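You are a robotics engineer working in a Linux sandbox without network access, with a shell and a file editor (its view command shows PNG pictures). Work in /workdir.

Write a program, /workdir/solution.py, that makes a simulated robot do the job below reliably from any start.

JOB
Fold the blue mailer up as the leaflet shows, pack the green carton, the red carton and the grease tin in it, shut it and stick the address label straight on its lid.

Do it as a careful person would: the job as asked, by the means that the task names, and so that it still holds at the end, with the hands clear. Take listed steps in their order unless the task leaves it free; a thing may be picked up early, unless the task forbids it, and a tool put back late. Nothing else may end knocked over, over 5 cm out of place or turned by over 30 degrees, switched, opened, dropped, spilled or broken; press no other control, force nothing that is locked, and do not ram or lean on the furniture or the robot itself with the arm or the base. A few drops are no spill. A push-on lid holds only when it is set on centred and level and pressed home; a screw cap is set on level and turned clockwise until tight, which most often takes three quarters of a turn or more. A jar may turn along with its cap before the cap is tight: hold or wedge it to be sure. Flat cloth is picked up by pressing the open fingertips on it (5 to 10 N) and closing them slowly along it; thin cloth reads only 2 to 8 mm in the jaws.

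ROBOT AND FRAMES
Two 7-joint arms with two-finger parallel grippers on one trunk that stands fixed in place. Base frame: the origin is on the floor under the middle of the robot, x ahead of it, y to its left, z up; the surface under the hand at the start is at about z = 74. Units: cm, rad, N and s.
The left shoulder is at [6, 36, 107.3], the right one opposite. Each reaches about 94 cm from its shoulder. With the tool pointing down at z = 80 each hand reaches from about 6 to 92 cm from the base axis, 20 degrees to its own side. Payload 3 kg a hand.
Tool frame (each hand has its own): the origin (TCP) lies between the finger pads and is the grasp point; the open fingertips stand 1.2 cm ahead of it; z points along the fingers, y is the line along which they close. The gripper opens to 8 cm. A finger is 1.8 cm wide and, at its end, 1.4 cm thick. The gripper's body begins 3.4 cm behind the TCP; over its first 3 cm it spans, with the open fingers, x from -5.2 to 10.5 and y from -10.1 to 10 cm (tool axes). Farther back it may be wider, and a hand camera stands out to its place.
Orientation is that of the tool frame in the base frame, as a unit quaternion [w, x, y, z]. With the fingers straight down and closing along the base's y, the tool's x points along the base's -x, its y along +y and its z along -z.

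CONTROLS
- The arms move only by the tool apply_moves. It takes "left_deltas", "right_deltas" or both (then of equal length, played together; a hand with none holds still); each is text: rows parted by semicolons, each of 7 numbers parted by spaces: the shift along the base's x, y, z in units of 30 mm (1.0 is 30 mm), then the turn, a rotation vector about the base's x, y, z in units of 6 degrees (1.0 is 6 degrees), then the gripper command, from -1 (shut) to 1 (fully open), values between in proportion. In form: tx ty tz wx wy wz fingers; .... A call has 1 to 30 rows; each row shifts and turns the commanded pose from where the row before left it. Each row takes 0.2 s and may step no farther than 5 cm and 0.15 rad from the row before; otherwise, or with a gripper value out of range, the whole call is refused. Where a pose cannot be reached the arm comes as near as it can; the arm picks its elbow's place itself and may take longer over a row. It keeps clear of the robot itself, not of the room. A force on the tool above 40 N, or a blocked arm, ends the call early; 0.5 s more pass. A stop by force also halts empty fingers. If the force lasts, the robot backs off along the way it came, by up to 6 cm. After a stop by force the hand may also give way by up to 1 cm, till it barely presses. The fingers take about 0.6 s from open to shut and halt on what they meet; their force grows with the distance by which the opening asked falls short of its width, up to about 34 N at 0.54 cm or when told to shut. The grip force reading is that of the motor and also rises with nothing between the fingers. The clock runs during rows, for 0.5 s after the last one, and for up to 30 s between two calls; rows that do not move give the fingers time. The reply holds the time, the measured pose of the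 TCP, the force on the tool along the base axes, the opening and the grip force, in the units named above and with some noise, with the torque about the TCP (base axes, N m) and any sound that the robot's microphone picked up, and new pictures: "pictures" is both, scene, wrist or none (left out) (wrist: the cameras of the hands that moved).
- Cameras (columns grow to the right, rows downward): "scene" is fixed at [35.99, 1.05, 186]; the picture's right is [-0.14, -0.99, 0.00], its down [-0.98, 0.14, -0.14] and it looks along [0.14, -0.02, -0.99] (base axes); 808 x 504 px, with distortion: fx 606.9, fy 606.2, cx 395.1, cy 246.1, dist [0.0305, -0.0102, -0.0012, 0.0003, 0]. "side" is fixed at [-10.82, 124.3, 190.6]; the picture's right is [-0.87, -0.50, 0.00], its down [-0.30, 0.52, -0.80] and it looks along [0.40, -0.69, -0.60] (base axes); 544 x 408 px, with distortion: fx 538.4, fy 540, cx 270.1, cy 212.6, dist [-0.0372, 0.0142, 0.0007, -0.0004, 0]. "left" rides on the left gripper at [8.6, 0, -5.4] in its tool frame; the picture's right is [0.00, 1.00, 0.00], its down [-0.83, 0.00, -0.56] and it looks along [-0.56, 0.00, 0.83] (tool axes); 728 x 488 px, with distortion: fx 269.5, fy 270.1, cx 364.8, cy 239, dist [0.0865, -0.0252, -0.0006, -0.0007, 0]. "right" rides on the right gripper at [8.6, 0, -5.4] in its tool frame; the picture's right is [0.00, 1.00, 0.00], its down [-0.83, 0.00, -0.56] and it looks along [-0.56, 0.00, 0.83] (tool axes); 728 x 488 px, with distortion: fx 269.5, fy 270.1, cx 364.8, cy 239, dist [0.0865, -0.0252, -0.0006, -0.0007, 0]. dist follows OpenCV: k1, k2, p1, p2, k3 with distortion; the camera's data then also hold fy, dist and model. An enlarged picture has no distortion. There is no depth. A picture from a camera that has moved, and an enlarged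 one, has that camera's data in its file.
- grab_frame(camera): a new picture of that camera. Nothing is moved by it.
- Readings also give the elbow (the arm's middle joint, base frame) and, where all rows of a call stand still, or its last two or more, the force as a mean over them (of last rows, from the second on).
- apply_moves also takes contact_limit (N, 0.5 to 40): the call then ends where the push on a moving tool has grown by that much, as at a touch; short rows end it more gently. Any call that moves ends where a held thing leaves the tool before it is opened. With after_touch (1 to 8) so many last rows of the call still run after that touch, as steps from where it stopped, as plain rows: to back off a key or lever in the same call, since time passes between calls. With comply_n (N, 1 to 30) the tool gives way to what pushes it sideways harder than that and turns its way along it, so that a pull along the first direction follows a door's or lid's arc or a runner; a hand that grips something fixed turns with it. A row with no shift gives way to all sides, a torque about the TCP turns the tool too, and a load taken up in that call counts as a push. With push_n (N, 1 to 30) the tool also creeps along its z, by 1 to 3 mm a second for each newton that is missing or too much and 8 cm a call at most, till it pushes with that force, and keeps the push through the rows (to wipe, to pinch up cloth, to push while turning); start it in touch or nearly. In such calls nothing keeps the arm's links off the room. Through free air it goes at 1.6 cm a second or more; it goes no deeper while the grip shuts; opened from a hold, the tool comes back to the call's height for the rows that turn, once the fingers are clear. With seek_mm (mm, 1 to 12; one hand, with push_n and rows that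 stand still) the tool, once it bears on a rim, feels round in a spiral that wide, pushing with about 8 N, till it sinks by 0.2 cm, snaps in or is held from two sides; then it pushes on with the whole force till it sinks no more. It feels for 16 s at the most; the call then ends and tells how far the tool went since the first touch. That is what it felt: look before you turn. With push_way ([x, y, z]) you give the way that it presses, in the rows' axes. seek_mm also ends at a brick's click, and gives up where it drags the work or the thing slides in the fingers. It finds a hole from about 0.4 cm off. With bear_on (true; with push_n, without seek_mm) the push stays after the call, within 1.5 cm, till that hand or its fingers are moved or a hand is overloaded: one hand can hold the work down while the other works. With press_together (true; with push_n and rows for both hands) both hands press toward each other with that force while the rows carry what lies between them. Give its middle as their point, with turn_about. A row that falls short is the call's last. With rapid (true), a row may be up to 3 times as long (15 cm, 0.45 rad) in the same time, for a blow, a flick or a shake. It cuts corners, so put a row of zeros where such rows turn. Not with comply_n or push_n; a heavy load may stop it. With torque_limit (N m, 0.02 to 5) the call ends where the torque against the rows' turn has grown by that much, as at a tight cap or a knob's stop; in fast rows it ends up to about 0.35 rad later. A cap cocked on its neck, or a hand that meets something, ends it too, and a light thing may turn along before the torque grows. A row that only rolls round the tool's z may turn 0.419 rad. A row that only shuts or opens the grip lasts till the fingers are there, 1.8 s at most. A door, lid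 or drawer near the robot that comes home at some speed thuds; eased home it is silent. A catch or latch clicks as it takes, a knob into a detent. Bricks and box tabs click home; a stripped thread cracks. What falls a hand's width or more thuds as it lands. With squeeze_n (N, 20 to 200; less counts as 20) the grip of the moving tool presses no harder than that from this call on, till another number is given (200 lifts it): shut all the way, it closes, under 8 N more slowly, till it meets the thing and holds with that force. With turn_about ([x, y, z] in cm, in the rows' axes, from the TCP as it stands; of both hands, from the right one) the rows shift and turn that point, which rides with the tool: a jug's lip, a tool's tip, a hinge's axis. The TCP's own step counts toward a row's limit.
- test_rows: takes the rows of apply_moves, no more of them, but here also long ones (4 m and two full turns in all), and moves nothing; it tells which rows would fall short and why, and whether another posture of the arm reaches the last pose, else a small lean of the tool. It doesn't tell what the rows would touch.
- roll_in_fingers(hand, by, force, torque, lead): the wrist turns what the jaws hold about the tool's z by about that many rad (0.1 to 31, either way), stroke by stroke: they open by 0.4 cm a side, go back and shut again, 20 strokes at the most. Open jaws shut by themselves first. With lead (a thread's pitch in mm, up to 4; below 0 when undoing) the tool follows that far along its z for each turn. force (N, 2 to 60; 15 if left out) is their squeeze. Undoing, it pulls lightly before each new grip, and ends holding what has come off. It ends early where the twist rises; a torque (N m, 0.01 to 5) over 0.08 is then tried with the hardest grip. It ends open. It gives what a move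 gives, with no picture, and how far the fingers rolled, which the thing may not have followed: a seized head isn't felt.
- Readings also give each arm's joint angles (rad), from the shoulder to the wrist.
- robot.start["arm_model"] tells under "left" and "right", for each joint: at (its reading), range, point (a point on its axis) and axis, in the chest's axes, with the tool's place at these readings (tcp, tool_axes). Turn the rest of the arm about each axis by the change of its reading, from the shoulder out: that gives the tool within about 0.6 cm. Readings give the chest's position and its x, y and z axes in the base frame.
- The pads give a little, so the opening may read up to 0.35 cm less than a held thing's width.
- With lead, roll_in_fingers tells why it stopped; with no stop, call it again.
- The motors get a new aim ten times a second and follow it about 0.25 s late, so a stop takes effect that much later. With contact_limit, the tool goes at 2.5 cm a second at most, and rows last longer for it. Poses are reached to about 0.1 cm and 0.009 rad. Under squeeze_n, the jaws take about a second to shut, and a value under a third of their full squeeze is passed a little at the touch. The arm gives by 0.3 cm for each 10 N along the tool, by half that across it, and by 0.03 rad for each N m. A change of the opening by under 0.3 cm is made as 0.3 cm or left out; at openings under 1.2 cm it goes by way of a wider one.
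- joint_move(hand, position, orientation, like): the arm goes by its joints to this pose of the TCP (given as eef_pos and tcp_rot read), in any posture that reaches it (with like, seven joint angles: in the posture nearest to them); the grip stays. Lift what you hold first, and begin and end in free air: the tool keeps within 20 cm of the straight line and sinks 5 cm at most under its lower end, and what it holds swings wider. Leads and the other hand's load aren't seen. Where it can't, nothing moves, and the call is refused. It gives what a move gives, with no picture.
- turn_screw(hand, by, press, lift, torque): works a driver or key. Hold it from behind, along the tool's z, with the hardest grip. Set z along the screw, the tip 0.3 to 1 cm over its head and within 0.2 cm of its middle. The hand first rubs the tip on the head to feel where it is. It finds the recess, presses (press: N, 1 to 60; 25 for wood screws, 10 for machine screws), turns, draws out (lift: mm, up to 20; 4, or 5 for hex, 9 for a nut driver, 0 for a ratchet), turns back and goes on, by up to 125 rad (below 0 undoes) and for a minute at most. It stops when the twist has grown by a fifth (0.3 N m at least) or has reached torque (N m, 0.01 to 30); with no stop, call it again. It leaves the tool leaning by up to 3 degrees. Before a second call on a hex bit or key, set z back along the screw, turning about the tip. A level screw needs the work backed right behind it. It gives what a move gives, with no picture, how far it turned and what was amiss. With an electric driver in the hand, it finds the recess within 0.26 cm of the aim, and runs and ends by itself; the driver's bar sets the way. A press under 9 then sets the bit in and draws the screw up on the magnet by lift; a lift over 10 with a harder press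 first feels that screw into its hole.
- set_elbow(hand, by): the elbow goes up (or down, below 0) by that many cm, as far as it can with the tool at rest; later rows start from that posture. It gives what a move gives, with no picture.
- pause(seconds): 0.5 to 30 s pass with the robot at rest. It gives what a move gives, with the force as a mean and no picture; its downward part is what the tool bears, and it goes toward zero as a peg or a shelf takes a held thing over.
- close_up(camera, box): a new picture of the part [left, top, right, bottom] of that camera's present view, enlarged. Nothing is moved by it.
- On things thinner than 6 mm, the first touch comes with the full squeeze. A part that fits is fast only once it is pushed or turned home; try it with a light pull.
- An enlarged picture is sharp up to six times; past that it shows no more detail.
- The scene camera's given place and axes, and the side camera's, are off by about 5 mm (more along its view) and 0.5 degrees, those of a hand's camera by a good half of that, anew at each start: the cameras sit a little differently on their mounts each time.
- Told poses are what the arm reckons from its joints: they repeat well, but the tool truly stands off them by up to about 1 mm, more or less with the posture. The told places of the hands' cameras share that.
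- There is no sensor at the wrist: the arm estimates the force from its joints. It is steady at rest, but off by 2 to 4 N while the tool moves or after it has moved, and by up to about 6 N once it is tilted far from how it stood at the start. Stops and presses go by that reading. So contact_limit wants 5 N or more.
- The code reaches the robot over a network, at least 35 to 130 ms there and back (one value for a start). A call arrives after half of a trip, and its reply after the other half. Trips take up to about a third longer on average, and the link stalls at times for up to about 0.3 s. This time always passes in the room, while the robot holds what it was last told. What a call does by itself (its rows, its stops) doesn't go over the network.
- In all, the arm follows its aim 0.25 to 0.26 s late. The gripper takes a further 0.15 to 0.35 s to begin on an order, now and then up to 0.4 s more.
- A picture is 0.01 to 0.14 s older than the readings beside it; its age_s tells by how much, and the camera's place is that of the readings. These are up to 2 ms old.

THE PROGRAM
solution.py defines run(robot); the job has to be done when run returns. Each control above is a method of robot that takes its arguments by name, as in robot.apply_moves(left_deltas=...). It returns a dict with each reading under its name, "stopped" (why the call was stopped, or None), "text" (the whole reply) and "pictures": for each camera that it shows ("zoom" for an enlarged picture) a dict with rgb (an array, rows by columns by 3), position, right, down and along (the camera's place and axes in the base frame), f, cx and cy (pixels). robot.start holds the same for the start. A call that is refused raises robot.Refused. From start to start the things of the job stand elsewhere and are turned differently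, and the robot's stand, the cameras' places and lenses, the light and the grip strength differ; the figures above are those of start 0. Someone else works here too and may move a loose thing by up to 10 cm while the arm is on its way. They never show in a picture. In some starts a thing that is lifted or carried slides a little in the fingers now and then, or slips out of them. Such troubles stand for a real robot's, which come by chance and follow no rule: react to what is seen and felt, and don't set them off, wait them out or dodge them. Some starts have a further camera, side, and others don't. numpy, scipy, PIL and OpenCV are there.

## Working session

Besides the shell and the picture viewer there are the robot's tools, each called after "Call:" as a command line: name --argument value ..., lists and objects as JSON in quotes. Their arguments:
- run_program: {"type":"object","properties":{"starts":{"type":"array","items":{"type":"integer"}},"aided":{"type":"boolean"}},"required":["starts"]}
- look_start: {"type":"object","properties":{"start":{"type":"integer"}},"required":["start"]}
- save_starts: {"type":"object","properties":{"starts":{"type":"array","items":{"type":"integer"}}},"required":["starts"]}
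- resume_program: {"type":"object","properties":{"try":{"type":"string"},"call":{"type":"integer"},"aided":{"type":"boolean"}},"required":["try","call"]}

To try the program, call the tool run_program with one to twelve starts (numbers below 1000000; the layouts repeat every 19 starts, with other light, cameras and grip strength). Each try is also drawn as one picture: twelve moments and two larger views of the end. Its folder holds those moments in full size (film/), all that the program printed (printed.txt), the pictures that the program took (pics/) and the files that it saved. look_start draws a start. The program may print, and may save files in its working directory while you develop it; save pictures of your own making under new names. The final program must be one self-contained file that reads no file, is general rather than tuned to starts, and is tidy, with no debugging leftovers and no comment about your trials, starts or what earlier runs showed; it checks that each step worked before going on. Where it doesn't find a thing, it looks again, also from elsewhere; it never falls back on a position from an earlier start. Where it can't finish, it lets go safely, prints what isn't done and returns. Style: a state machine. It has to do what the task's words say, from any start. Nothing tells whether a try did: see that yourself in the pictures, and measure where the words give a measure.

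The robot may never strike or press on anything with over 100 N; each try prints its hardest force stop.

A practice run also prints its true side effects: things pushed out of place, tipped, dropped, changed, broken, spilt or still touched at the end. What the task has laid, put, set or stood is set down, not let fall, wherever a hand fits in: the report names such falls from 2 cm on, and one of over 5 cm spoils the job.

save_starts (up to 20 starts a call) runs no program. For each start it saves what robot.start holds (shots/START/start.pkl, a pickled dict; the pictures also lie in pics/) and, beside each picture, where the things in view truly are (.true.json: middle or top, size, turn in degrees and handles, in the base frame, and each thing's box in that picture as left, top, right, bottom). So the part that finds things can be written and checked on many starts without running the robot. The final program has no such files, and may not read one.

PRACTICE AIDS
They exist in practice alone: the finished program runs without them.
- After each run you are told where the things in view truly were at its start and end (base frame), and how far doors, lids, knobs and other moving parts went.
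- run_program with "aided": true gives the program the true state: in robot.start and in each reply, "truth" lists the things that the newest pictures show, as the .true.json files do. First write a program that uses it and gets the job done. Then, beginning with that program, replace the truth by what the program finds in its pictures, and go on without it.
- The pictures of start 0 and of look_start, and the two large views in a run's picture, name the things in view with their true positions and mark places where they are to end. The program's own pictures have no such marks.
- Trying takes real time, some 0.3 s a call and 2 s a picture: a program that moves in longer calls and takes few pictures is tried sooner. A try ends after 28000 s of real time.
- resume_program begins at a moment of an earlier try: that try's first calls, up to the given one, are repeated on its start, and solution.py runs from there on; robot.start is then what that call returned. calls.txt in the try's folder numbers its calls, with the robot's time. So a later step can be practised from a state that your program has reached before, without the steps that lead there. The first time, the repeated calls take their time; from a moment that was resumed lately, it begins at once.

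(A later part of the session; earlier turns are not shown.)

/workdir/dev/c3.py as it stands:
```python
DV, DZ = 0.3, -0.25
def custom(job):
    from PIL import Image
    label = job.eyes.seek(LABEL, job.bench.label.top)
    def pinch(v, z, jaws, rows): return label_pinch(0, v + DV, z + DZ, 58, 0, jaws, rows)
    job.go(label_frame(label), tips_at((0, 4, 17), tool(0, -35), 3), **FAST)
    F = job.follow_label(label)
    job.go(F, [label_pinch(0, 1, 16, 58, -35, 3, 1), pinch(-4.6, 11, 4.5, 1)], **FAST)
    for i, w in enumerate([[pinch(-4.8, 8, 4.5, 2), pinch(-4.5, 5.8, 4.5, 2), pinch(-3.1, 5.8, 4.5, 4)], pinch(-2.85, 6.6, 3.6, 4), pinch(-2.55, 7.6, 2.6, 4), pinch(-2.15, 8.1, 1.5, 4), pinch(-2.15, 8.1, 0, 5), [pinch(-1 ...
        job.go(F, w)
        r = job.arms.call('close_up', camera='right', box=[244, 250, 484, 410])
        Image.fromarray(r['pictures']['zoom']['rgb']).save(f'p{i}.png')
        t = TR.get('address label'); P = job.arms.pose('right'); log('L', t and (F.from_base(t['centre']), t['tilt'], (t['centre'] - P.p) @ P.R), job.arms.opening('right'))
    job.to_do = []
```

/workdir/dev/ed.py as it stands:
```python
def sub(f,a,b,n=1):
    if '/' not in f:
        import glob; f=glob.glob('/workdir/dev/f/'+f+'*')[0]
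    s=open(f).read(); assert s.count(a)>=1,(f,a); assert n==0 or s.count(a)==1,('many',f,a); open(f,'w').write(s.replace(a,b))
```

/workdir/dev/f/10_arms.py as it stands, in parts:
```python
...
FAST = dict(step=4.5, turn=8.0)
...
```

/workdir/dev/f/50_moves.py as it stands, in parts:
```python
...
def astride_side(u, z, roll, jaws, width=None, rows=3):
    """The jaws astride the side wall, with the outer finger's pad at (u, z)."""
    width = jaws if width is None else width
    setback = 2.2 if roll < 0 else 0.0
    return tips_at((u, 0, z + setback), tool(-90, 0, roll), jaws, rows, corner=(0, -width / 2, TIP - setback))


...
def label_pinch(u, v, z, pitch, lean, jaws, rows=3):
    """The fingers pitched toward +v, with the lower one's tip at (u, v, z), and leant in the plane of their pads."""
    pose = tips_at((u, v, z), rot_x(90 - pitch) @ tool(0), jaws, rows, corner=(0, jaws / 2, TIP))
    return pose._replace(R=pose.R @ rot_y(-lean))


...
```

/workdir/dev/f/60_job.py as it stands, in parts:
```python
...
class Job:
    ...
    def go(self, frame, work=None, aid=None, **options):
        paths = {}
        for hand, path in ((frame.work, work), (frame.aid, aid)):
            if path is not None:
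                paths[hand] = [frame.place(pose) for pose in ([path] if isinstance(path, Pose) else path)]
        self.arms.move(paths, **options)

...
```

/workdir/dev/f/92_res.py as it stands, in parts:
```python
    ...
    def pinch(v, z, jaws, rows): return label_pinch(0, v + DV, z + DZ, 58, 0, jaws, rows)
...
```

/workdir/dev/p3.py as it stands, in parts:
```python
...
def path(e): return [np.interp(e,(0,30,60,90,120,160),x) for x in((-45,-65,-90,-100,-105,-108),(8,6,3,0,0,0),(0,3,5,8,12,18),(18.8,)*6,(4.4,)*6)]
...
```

```bash
cd /workdir; grep '^L' runs/108_start25/log.txt; sed -i 's/^DV, DZ = .*/DV, DZ = -0.3, 0.25/' dev/c3.py; python3 dev/res.py runs/105_start25 375 dev/c3.py; cat dev/f/34_eyes.py
```

```text
L None 4.45
L None 3.56
L None 2.55
L None 1.46
L None 0.03
L None 0.06
take_label 375 [57.44, 0.09, -86.82]
# ---------------------------------------------------------------- finding the things

FLAT = dict.fromkeys(PANELS, 0.0)
OVERHEAD = rise(1e4)
TABLE_GRID = grid(10, 106, -62, 66, TABLE, 0.5)
MOUNT_SPREAD = (0.5, 0.5, 0.8, 0.5, 0.5, 0.5) + (0.25, 0.25, 0.4, 0.3, 0.3, 0.3) * 2
LOOKOUT = {'left': [Pose(vec(66, 20, 102), tool(0), None)], 'right': [Pose(vec(66, -20, 102), tool(0), None)]}
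LABEL_OUT = 3.6                                 # from the TCP to the middle of a label that is held as planned
SPRUNG_TOGETHER = {'floor': 'back', 'left top': 'left inner', 'right top': 'right inner'}


Pinched = namedtuple('Pinched', 'lean aside out droop')     # a held label: its turn, its middle's offset, its bend


def around(point, radius, cell=CELL):
    x, y, z = point
    return grid(x - radius, x + radius, y - radius, y + radius, z, cell)


def merged(views, colour, points):
    """The most of the colour that any of the views has at each point."""
    return np.nan_to_num(np.fmax.reduce([view.plan(colour, points) for view in views]))


def shadow(frame, folds, eye):
    """The mailer's outlines as they fall on the table when seen from the eye."""
    return [eye[:2] + (rim - eye)[:, :2] * (TABLE - eye[2]) / (rim - eye)[:, 2:]
            for rim in MAILER.outlines(mailer_placing(frame, folds), eye)]


def search_mailer(evidence, points, near, folds, eye):
    def outlines_at(yaw):
        return [rim - (near.x, near.y) for rim in shadow(Frame(near.x, near.y, yaw), folds, eye)]

    return Frame(*search(evidence, points, outlines_at, near.yaw + np.arange(-48, 49, 4), 1.5)[0])


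class Sighting(namedtuple('Sighting', 'frame folds fit')):
    def share(self):
        return self.fit.found / max(self.fit.sought, 100)


def fit_mailer(views, frame, folds, free):
    def read(x):
        return Frame(*x[:3]), dict(zip(PANELS, x[3:]))

    spread = [1, 1, 3] + [12 if name in free else 0.01 if name == 'floor' else 2 for name in PANELS]
    result = fit(MAILER, lambda x: mailer_placing(*read(x)), [frame.x, frame.y, frame.yaw, *map(folds.get, PANELS)],
                 spread, views, (1.2, 0.7, 0.4, 0.25, 0.2))
    frame, fitted = read(result.x)
    return Sighting(frame, dict(folds, **{name: fitted[name] for name in free}), result)


def scan_folds(views, frame, folds, free):
    """Tries each free fold through its range, for the angles at which the mailer best covers the blue."""
    for name in free:
        names = name, SPRUNG_TOGETHER.get(name, name)
        trials = [folds] + [dict(folds, **dict.fromkeys(names, angle)) for angle in np.arange(0.0, 101, 10)]
        folds = max(trials, key=lambda trial: cover(MAILER, mailer_placing(frame, trial), views))
    return folds


def sight_mailer(views, frame, guesses, free):
    """Starts from each guess at the folds, and tries other places and folds while these fit better."""
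    def best_of(starts, *known):
        sightings = [*known] + [fit_mailer(views, *start, free) for start in starts]
        return max(sightings, key=lambda sighting: sighting.fit.merit() + 4 * (sighting is sightings[0]))

    best = best_of((frame, folds) for folds in guesses)
    points = around(frame.origin, 48, 0.5)
    evidence = np.nan_to_num(views[0].plan(BLUE, points), nan=0.4)
    for _ in range(4):
        starts = [(search_mailer(evidence, points, best.frame, folds, views[0].position), folds) for folds in guesses]
        starts = [start for start in starts if start[0].offset_from(best.frame) > 1.2]
        scanned = scan_folds(views, best.frame, best.folds, free)
        if best.frame.offset_from(frame) > 1 or any(abs(scanned[name] - best.folds[name]) > 8 for name in free):
            starts.append((best.frame, scanned))
        before, best = best, best_of(starts, best)
        if best is before:
            break
    return best


def table_edge(views):
    """The x at which the wood begins."""
    points = grid(12, 56, -36, 36, TABLE, 0.2)
    wood = np.array([view.plan(WOOD, points) for view in views])
    steps = np.nansum(wood[..., 4:] - wood[..., :-4], axis=(0, 1))
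    return points[0, 2 + steps.argmax(), 0]


def rear_and_board(views, mailer, edge):
    """The x of the leaflet's foot and the order board's frame, from where no view has bare wood."""
    x, y = TABLE_GRID[..., 0], TABLE_GRID[..., 1]
    blank = silhouette([(rim - TABLE_GRID[0, 0, :2]) / 0.5 for rim in shadow(mailer, FLAT, OVERHEAD)], x.shape)
    taken = np.uint8((merged(views, WOOD, TABLE_GRID) < 0.5) & (blank == 0) & (x > edge))
    taken = cv2.morphologyEx(taken, cv2.MORPH_OPEN, np.ones((5, 5), np.uint8))
    rear = x[(taken > 0) & (x > edge + 35) & (y > -15) & (y < 18)].min(initial=x.max())
    board, score = search(taken * (x < rear), TABLE_GRID, lambda yaw: [turned(BOARD, yaw)], range(0, 180, 4), 1.5)
    if score < 0.4:
        raise Trouble('the order board is not seen')
    return rear, Frame(*board)


class Eyes:
    """Takes the pictures and finds the things in them."""

    def __init__(self, arms):
        self.arms = arms
        self.cameras = {name: Camera() for name in ('scene',) + HANDS}
        self.overhead = self.table = None

    def view(self, name):
        return View(self.arms.call('grab_frame', camera=name)['pictures'][name], self.cameras[name])

    def close_view(self, point, radius):
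        """An enlarged picture from the scene camera round that point."""
        half = vec(1.3, 1) * self.overhead.focal[0] * radius / np.linalg.norm(point - self.overhead.position)
        middle = np.clip(self.overhead.project(point), half, self.overhead.size - half)
        box = np.clip([*(middle - half), *(middle + half)], 0, np.tile(self.overhead.size, 2)).astype(int)
        reply = self.arms.call('close_up', camera='scene', box=box.tolist())
        return View(reply['pictures']['zoom'], self.cameras['scene'])

    def views_of(self, point, radius, hands=HANDS):
        return [self.close_view(point, radius)] + [self.view(hand) for hand in hands]

    def tour(self):
        """Whole pictures from all cameras with the hands parked, and from the hands at their lookouts."""
        self.arms.park()
        views = [self.view(name) for name in self.cameras]
        self.arms.move(LOOKOUT, **FAST)
        views += [self.view(hand) for hand in HANDS]
        self.arms.park()
        return views

    def survey(self):
        """Finds the flat blank and the bench; the blank also shows how the cameras sit on their mounts."""
        def place(x):
            for camera, mount in zip(self.cameras.values(), x[3:].reshape(-1, 6)):
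                camera.mount = mount
            return mailer_placing(Frame(*x[:3]), FLAT)

        views = self.tour()
        self.overhead = views[0]
        for camera in self.cameras.values():
            camera.balance([view for view in views if view.camera is camera])
        rough = search_mailer(merged(views, BLUE, TABLE_GRID), TABLE_GRID, Frame(50, 0, -90), FLAT, OVERHEAD)
        result = fit(MAILER, place, [rough.x, rough.y, rough.yaw] + [0] * len(MOUNT_SPREAD), (5, 5, 10) + MOUNT_SPREAD,
                     views + [self.close_view(rough.to_base((0, 8, 0)), 27)], (2.5, 1.8, 1, 0.5, 0.3, 0.2, 0.2))
        if result.found < max(0.7 * result.sought, 500):
            raise Trouble('the flat mailer is not seen clearly')
        mailer, edge = Frame(*result.x[:3]), table_edge(views[1:])
        rear, board = rear_and_board(views, mailer, edge)
        self.table = grid(edge - 4, rear, -62, 66, 0, CELL)
        label = LABEL.find(views, self.table + rise(TABLE + FEEDER_TOP))
        if not label:
            raise Trouble('the address label is not seen')
        return mailer, Bench(edge, rear, board, label)

    def find_mailer(self, frame, guesses, free, parked):
        """Its frame and its folds, of which only the free ones are taken from the pictures."""
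        flat = min(guesses[-1]['left outer'], guesses[-1]['right outer']) < 45
        middle = frame.to_base((0, 6 if guesses[-1]['back'] < 45 else 2, 5))
        best = sight_mailer(self.views_of(middle, 27 if flat else 18), frame, guesses, free)
        if parked and best.share() < 0.6:
            best = sight_mailer(self.tour(), best.frame, guesses, free)
        if best.share() < (0.5 if parked else 0.3):
            raise Trouble('the mailer is not seen clearly')
        return best.frame, best.folds

    def find(self, shape, near, hands=HANDS):
        """The thing, if it is seen close to that point."""
        return shape.find(self.views_of(near, 14, hands), around(near, 16))

    def seek(self, shape, near):
        """Looks for the thing close to that point, and then over the whole table, also from the lookouts."""
        return self.find(shape, near) or shape.find(self.tour(), self.table + rise(near[2]))

    def find_held_label(self, hand, watcher, planned):
        """How the label lies in that hand, as the other one sees it."""
        def place(x):
            lean, aside, out, droop, sag = x
            R = pose.R @ rot_y(lean)
            return (R @ rot_x(90 - droop))[None], (pose.p + R @ (aside, sag, LABEL_OUT + out))[None]

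        pose, views = self.arms.pose(hand), [self.view(watcher)]
        best = max((fit(LABEL, place, (planned.lean + turn, 0, out, planned.droop, 0.3), (12, 1, 1, 4, 0.15), views,
                        (1.2, 0.7, 0.4, 0.25, 0.15)) for out in (0, 1.2) for turn in (0, -18, 18)), key=Fit.merit)
        return Pinched(*best.x[:4]) if LABEL.is_clear(best) else planned
```

Call:
resume_program --try "runs/105_start25" --call 375 --aided true

```text
start 25: the program ran to its end; ended at 713 s after 21 calls; force stops 0; side effects: order label is still touched; picture: runs/109_start25/film.png
truly, at the start (base frame, cm): blue mailer middle [56.3, 16.5, 74.1], turned -111.0 degrees; green carton middle [83.4, 45.8, 75.6], turned -93.0 degrees; blue mailer inside top [56.7, 16.4, 74.3], turned -111.0 degrees; red carton middle [75.6, 46.2, 75.6], turned -93.0 degrees; grease tin middle [68.0, 46.6, 75.6], turned -93.0 degrees; address label middle [63.2, -23.8, 81.5], turned -121.0 degrees; blue mailer left front ear middle [52.3, 30.9, 74.1], turned to -0.0 degrees (shut 90.0, open 0.0); blue mailer right inner wall middle [48.9, -2.9, 74.1], turned to 0.0 degrees (shut 90.0, open 0.0); blue mailer right wall top middle [50.2, 0.6, 74.1], turned to 0.0 degrees (shut 90.0, open 0.0); blue mailer left inner wall middle [63.8, 35.9, 74.1], turned to 0.0 degrees (shut 90.0, open 0.0); blue mailer right outer wall middle [51.6, 4.1, 74.1], turned to -0.0 degrees (shut 90.0, open 0.0); blue mailer left wall top middle [62.5, 32.4, 74.1], turned to 0.0 degrees (shut 90.0, open 0.0); blue mailer left outer wall middle [61.1, 28.9, 74.1], turned to -0.0 degrees (shut 90.0, open 0.0); blue mailer right back ear middle [60.4, 2.1, 74.1], turned to 0.0 degrees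 (shut 90.0, open 0.0); blue mailer front wall middle [47.9, 19.8, 74.1], turned to 0.0 degrees (shut 90.0, open 0.0); blue mailer right front ear middle [43.7, 8.5, 74.1], turned to -0.0 degrees (shut 90.0, open 0.0)
truly, at the end (base frame, cm): address label middle [65.7, -25.3, 87.9], turned -121.0 degrees; label feeder middle [66.9, -26.1, 77.7], turned -121.0 degrees; blue mailer right wall top middle [57.9, -9.3, 81.1], turned to 82.5 degrees (shut 90.0, open 0.0); blue mailer right outer wall middle [57.9, -9.7, 77.6], turned to 89.6 degrees (shut 90.0, open 0.0); blue mailer right inner wall middle [57.9, -9.0, 77.7], turned to 96.8 degrees (shut 90.0, open 0.0); blue mailer right lid wing middle [58.0, -8.4, 78.3], turned to 91.6 degrees (shut 90.0, open 0.0); blue mailer lid middle [57.5, 0.2, 80.8], turned to 91.5 degrees (shut 90.0, open 0.0); blue mailer back wall middle [63.0, 0.5, 77.6], turned to 90.9 degrees (shut 90.0, open 0.0); blue mailer tuck flap middle [52.1, -0.1, 77.5], turned to 88.1 degrees (shut 90.0, open 0.0); blue mailer front wall middle [51.7, -0.1, 77.6], turned to 89.4 degrees (shut 90.0, open 0.0); teal swim shirt middle [83.7, -47.9, 77.2], its own corners (two of the hem, then the upper outer ends) [[91.6, -47.5, 74.1], [84.4, -48.3, 74.1], [78.8, -38.1, 74.1], [89.2, -55.6, 74.1]], the middle of its top edge [75.3, -45.7, 74.5], 21% lying open; blue mailer left wall top middle [56.9, 9.7, 81.1], turned to 81.4 degrees (shut 90.0, open 0.0); blue mailer left inner wall middle [57.0, 9.3, 77.8], turned to 97.9 degrees (shut 90.0, open 0.0); blue mailer left outer wall middle [56.9, 10.0, 77.6], turned to 89.7 degrees (shut 90.0, open 0.0); order board middle [75.4, 46.2, 74.4], turned -93.0 degrees
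truly, parts that move: blue mailer left front ear turns from 90 (shut) to 0 (open) degrees: -0 at the start, -0 to -0 on the way, -0 at the end; blue mailer right inner wall turns from 90 (shut) to 0 (open) degrees: 0 at the start, 0 to 96.8 on the way, 96.8 at the end; blue mailer right wall top turns from 90 (shut) to 0 (open) degrees: 0 at the start, 0 to 82.5 on the way, 82.5 at the end; blue mailer left inner wall turns from 90 (shut) to 0 (open) degrees: 0 at the start, 0 to 97.9 on the way, 97.9 at the end; blue mailer right outer wall turns from 90 (shut) to 0 (open) degrees: -0 at the start, -0 to 89.6 on the way, 89.6 at the end; blue mailer left wall top turns from 90 (shut) to 0 (open) degrees: 0 at the start, 0 to 81.4 on the way, 81.4 at the end; blue mailer left outer wall turns from 90 (shut) to 0 (open) degrees: -0 at the start, -0 to 89.7 on the way, 89.7 at the end; blue mailer right back ear turns from 90 (shut) to 0 (open) degrees: 0 at the start, 0 to 0 on the way, 0 at the end
```

```bash
cd /workdir; grep '^L' runs/109_start25/log.txt; python3 - <<'EOF'
import sys; sys.path.insert(0,'dev')
from ed import sub
sub('60',"""label_pinch(0, 1, 16, 58, self.lean or -35, 3, 1), pinch(-4.6, 11, 3, 1)], **FAST)""","""label_pinch(0, 1, 16, 58, self.lean or -35, 3, 1), pinch(-4.6, 11, 4.5, 1)], **FAST)""")
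sub('60',"""        self.go(feeder, [pinch(-4.8, 8, 3, 2), pinch(-4.5, 6.3, 3.2, 2), pinch(-3.5, 6.3, 3.2, 4),
                         pinch(-3.3, 7.2, 2.4, 4), pinch(-2.75, 8.1, 1.6, 4), pinch(-2.05, 8.75, 1.3, 4),
                         pinch(-2.05, 8.75, 0, 5)])
""","""        self.go(feeder, [pinch(-4.8, 8, 4.5, 2), pinch(-4.5, 5.8, 4.5, 2), pinch(-3.1, 5.8, 4.5, 4),
                         pinch(-2.85, 6.6, 3.6, 4), pinch(-2.55, 7.6, 2.6, 4), pinch(-2.15, 8.1, 1.5, 4),
                         pinch(-2.15, 8.1, 0, 5)])
""")
sub('60',"""        self.go(frame, [astride_side(11.6, 5.6, 15, 7), astride_side(11, 5.5, 15, 6.2), astride_side(10.5, 5.4, 15, 5.4),
                        astride_side(10.4, 4.5, 12, 5.4), astride_side(10.3, 3.1, 0, 5.4, rows=4)])
""","""        self.go(frame, [astride_side(*leg) for leg in ((11.6, 5.6, 15, 7), (11, 5.5, 15, 6.2), (10.5, 5.4, 15, 5.4),
                                                       (10.4, 4.5, 12, 5.4))]
                + [astride_side(10.3, 3.1, 0, 5.4, rows=4)])
""")
EOF
cat dev/f/90_dev.py | head -80; grep -h -A22 'STATE.*"take_label' runs/105_start35/log.txt | cut -c1-220 | tail -22
```

```text
L (array([0.16, 0.1 , 7.5 ]), 0, array([ 0.12, -1.49,  1.87])) 4.45
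L (array([0.16, 0.1 , 7.8 ]), 0, array([ 0.14, -1.52,  2.19])) 3.56
L (array([0.14, 0.32, 8.3 ]), 6, array([ 0.15, -1.61,  2.58])) 2.55
L (array([0.18, 0.46, 8.6 ]), 6, array([ 0.17, -1.89,  2.59])) 1.46
L (array([ 0.2 , -0.35,  8.8 ]), 36, array([ 0.18, -2.1 ,  2.04])) 0.03
L (array([ 0.16,  3.01, 14.  ]), 60, array([0.16, 0.07, 3.86])) 0.03


# ================= dev only
import sys, json, time, traceback
np.set_printoptions(precision=2, suppress=True, linewidth=200)
LOG = open('log.txt', 'w')
REC = open('looks.jsonl', 'w')
def log(*a):
    print(*a, file=LOG); LOG.flush()
def where():
    f = sys._getframe(); n = []
    while f:
        if f.f_code.co_name in Job.__dict__ and f.f_code.co_name not in ('go', 'run'): n.append('%s:%d' % (f.f_code.co_name, f.f_lineno))
        f = f.f_back
    return '<'.join(n)
TR = {}; ALL = {}; NC = [0]; PICS = []
def absorb(r):
    for t in r.get('truth') or []: TR[t['name']] = t; ALL[t['name']] = t
_call = Arms.call
def call(self, control, **k):
    try: r = _call(self, control, **k)
    except Trouble as e:
        log('REFUSED', e); NC[0] += 1; raise
    NC[0] += 1
    if control in ('grab_frame', 'close_up'):
        absorb(r); PICS.append((NC[0], k['camera'], control == 'close_up')); return r
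    hs = [h for h in HANDS if h + '_deltas' in k or k.get('hand') == h]
    ex = [l for l in r['text'].split('\n') if not l.startswith(('left_', 'right_', 'chest', 'clock', 'stopped', 'stops so far')) and 'joints allow' not in l and l.strip()]
    log('#%d t=%.0f %s' % (NC[0], r['clock'], where().split('<')[0] if control == 'apply_moves' else control),
        *['| %s e%.2f F%d,%d,%d o%.2f el%d,%d' % (h[0], np.linalg.norm(vec(*r[h + '_eef_pos']) - self.aim[h].p), *np.round(r[h + '_force']), r[h + '_opening'], *r[h + '_elbow'][:2]) for h in hs],
        (r['stopped'] or '')[:95], *[e[-110:] for e in ex])
    return r
Arms.call = call
ROWS = open('rows.jsonl', 'w')
_play = Arms.play
def play(self, rows, **k):
    for h, ps in rows.items():
        ROWS.write(json.dumps(dict(h=h, n=NC[0] + 1, w=where().replace('<run', ''), q=self.now[h + '_joint angles'], P=[[*p.p.round(2), *rotvec(p.R).round(2)] for p in ps])) + '\n')
    ROWS.flush(); return _play(self, rows, **k)
Arms.play = play
_str = Arms.straighten
def straighten(self, hand):
    j = vec(*self.now[hand + '_joint angles']); _str(self, hand); log('   straighten', hand, j, vec(*self.now[hand + '_joint angles']))
Arms.straighten = straighten
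NAMES = {'front': 'front wall', 'back': 'back wall', 'lid': 'lid', 'tuck': 'tuck flap'}
for e in END.values():
    NAMES.update({e + ' outer': e + ' outer wall', e + ' top': e + ' wall top', e + ' inner': e + ' inner wall', e + ' front ear': e + ' front ear', e + ' back ear': e + ' back ear', e + ' wing': e + ' lid wing'})
SHORT = {n: ''.join(w[0].upper() if w in ('left', 'right', 'front', 'back') else w[0] if w != 'ear' else '' for w in n.split()) if n not in ('lid', 'tuck') else n for n in NAMES}
PIV = {'front': (0, -5.66), 'back': (0, 5.66), 'lid': (0, 12.59), 'tuck': (0, 23.53)}
for sg, e in END.items():
    PIV.update({e + ' outer': (9.83 * sg, 0), e + ' top': (16.73 * sg, 0), e + ' inner': (17.41 * sg, 0), e + ' front ear': (9.48 * sg, -9.19), e + ' back ear': (9.48 * sg, 9.19), e + ' wing': (8.7 * sg, 17.9)})
def true_state(folds):
    got = {n: TR['blue mailer ' + m]['now'] for n, m in NAMES.items() if 'blue mailer ' + m in TR}
    full = dict(folds, **got); P = []; Q = []; W = []
    m = TR.get('blue mailer')
    if m: P.append((0, 0)); Q.append(m['centre'][:2]); W.append(1)
    for n in got:
        chain = []; p = PANELS[n].parent
        while p != 'floor': chain.append(p); p = PANELS[p].parent
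        w = 1 if all(c in got for c in chain) else .15
        if n in ('tuck', 'left wing', 'right wing') and w < 1: continue
        P.append(on_panel(n, full, *PIV[n], .15)[:2]); Q.append(TR['blue mailer ' + NAMES[n]]['pivot'][:2]); W.append(w)
    if not P: return None, got
    P, Q, W = np.array(P, float), np.array(Q, float), np.array(W)[:, None]
    pm, qm = (P * W).sum(0) / W.sum(), (Q * W).sum(0) / W.sum(); a, c = (P - pm) * W, Q - qm
    s_, c_ = (a[:, 0] * c[:, 1] - a[:, 1] * c[:, 0]).sum(), (a * c).sum()
    if m: s_ += 30 * sin(m['yaw']); c_ += 30 * cos(m['yaw'])
    if 'lid' in got: ax = TR['blue mailer lid']['axis']; s_ += 60 * ax[1]; c_ += 60 * ax[0]
    yaw = np.degrees(np.arctan2(s_, c_)); o = qm - rot_z(yaw)[:2, :2] @ pm
    return Frame(o[0], o[1], yaw), got
def fr(F): return F and [round(float(v), 2) for v in (F.x, F.y, F.yaw)]
def record(kind, **k):
    REC.write(json.dumps(dict(kind=kind, where=where(), pics=list(PICS), truth=TR, **k)) + '\n'); REC.flush()
def fresh(): TR.clear(); PICS.clear()
def show(got): return ' '.join('%s=%.0f' % (SHORT[n], v) for n, v in got.items() if abs(v) > .9)
EDGES={0:28.5,1:25.5,2:38,3:24,4:29.5,5:29,6:43.5,7:34,8:40,9:29,10:40,11:25.5,12:39.5,13:39.5,14:34.5,15:39,16:34,17:34.5,18:40}
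CENTRES=[(46.0,2.7),(43.3,-1),(50.7,-6.4),(35.5,7.5),(41.6,-3.1),(46.9,9.5),(56.3,16.5),(51,11.7),(56.4,8.1),(46,3.1),(56.6,-2.1),(38,4.2),(55.1,-4.8),(52.3,-2),(51.8,-2.1),(58.1,-3),(47.3,5.5),(46.3,6.4),(51.8,-6.1)]
REAR=[50.5,51,54,55,51.5,49,53.5,50.5,52.5,50.5,50,50.5,53.5,54,53.5,50,55,55,53.5]
def tframe(n): t = ALL[n]; return Frame(*t['centre'][:2], t['yaw'])
      FIND address label 3 (array([ 52.94, -34.64,  81.56]), np.float64(-90.7)) ([53.1, -34.6, 81.5], -90.0, 0)
#446 t=751 take_label:1697 | r e0.02 F-1,1,1 o2.94 el20,-32 
      FIND address label 2 (array([ 53.03, -34.59,  81.67]), np.float64(-90.4)) ([53.1, -34.6, 81.5], -90.0, 0)
#449 t=754 take_label:1699 | r e0.07 F-2,0,3 o2.94 el18,-37 
      FIND address label 2 (array([ 52.93, -34.62,  81.62]), np.float64(-90.5)) ([53.1, -34.6, 81.5], -90.0, 0)
#452 t=759 take_label:1701 | r e0.04 F-1,0,1 o0.03 el21,-40 
#453 t=763 take_label:1705 | r e0.12 F-1,2,1 o0.03 el18,-37 
== stick_label call 453
STATE {"state": "stick_label", "call": 453, "mailer": [57.0, -0.16, -91.37], "folds": {"floor": 0.0, "front": 89.5, "back": 89.5, "lid": 91.0, "tuck": 88.5, "right outer": 89.6, "right top": 92.5, "right inner": 87.0, "r
#454 t=766 approach:1253 | r e0.10 F-1,-1,2 o0.03 el20,-25 
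      LOOK approach:1254<stick_label:1723 [56.95, -0.22, -91.6] d=0.12 s=0.79 ERR=0.12 | 
#458 t=770 stick_label:1724 | l e0.02 F-1,3,1 o2.45 el33,26 
      HELD [ 0.58 -0.03  0.44  3.95] (array([-0.  ,  0.29,  4.04]), -91.0, 40)
#460 t=771 stick_label:1727 | l e0.06 F-1,0,0 o2.45 el33,26 
#461 t=772 approach:1253 | r e0.04 F-1,0,2 o0.03 el22,-25 
      LOOK approach:1254<stick_label:1728 [56.97, -0.28, -90.95] d=0.18 s=0.45 ERR=0.10 | 
#465 t=775 stick_label:1729 | r e0.05 F0,0,3 o0.03 el22,-24 
#466 t=777 stick_label:1731 | r e0.06 F-1,0,2 o0.03 el23,-24 
#467 t=780 stick_label:1732 | l e0.43 F-2,2,10 o2.42 el33,26 
#468 t=784 stick_label:1733 | r e0.10 F-1,-1,1 o1.52 el21,-24 
#469 t=787 stick_label:1734 | l e0.12 F-1,0,0 o2.45 el32,27 | r e0.07 F0,1,1 o1.52 el12,-33 
#470 t=790 stand_back:1245 | l e0.09 F1,1,-2 o2.45 el12,36 | r e0.03 F1,1,2 o1.52 el12,-37 
```

```bash
cd /workdir; for f in runs/10[45]_start*/log.txt; do awk '/== stick_label/{f=1} /== smooth/{f=0} f' $f | grep -o '| r e[^|]*' | grep -o 'o0\.[0-9]*' | tr '\n' ' '; echo; done; dev/mk.sh 90_dev.py 91_truth.py
```

```text
o0.02 o0.02 o0.02 o0.02 
o0.04 o0.04 o0.04 o0.04 
o0.04 o0.04 o0.04 o0.04 
o0.04 o0.04 o0.04 o0.04 


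o0.03 o0.03 o0.03 o0.03 
o0.03 o0.03 o0.03 o0.03 

o0.03 o0.03 o0.03 o0.03 
o0.04 o0.04 o0.04 o0.04 
o0.03 o0.03 o0.03 o0.03 
```

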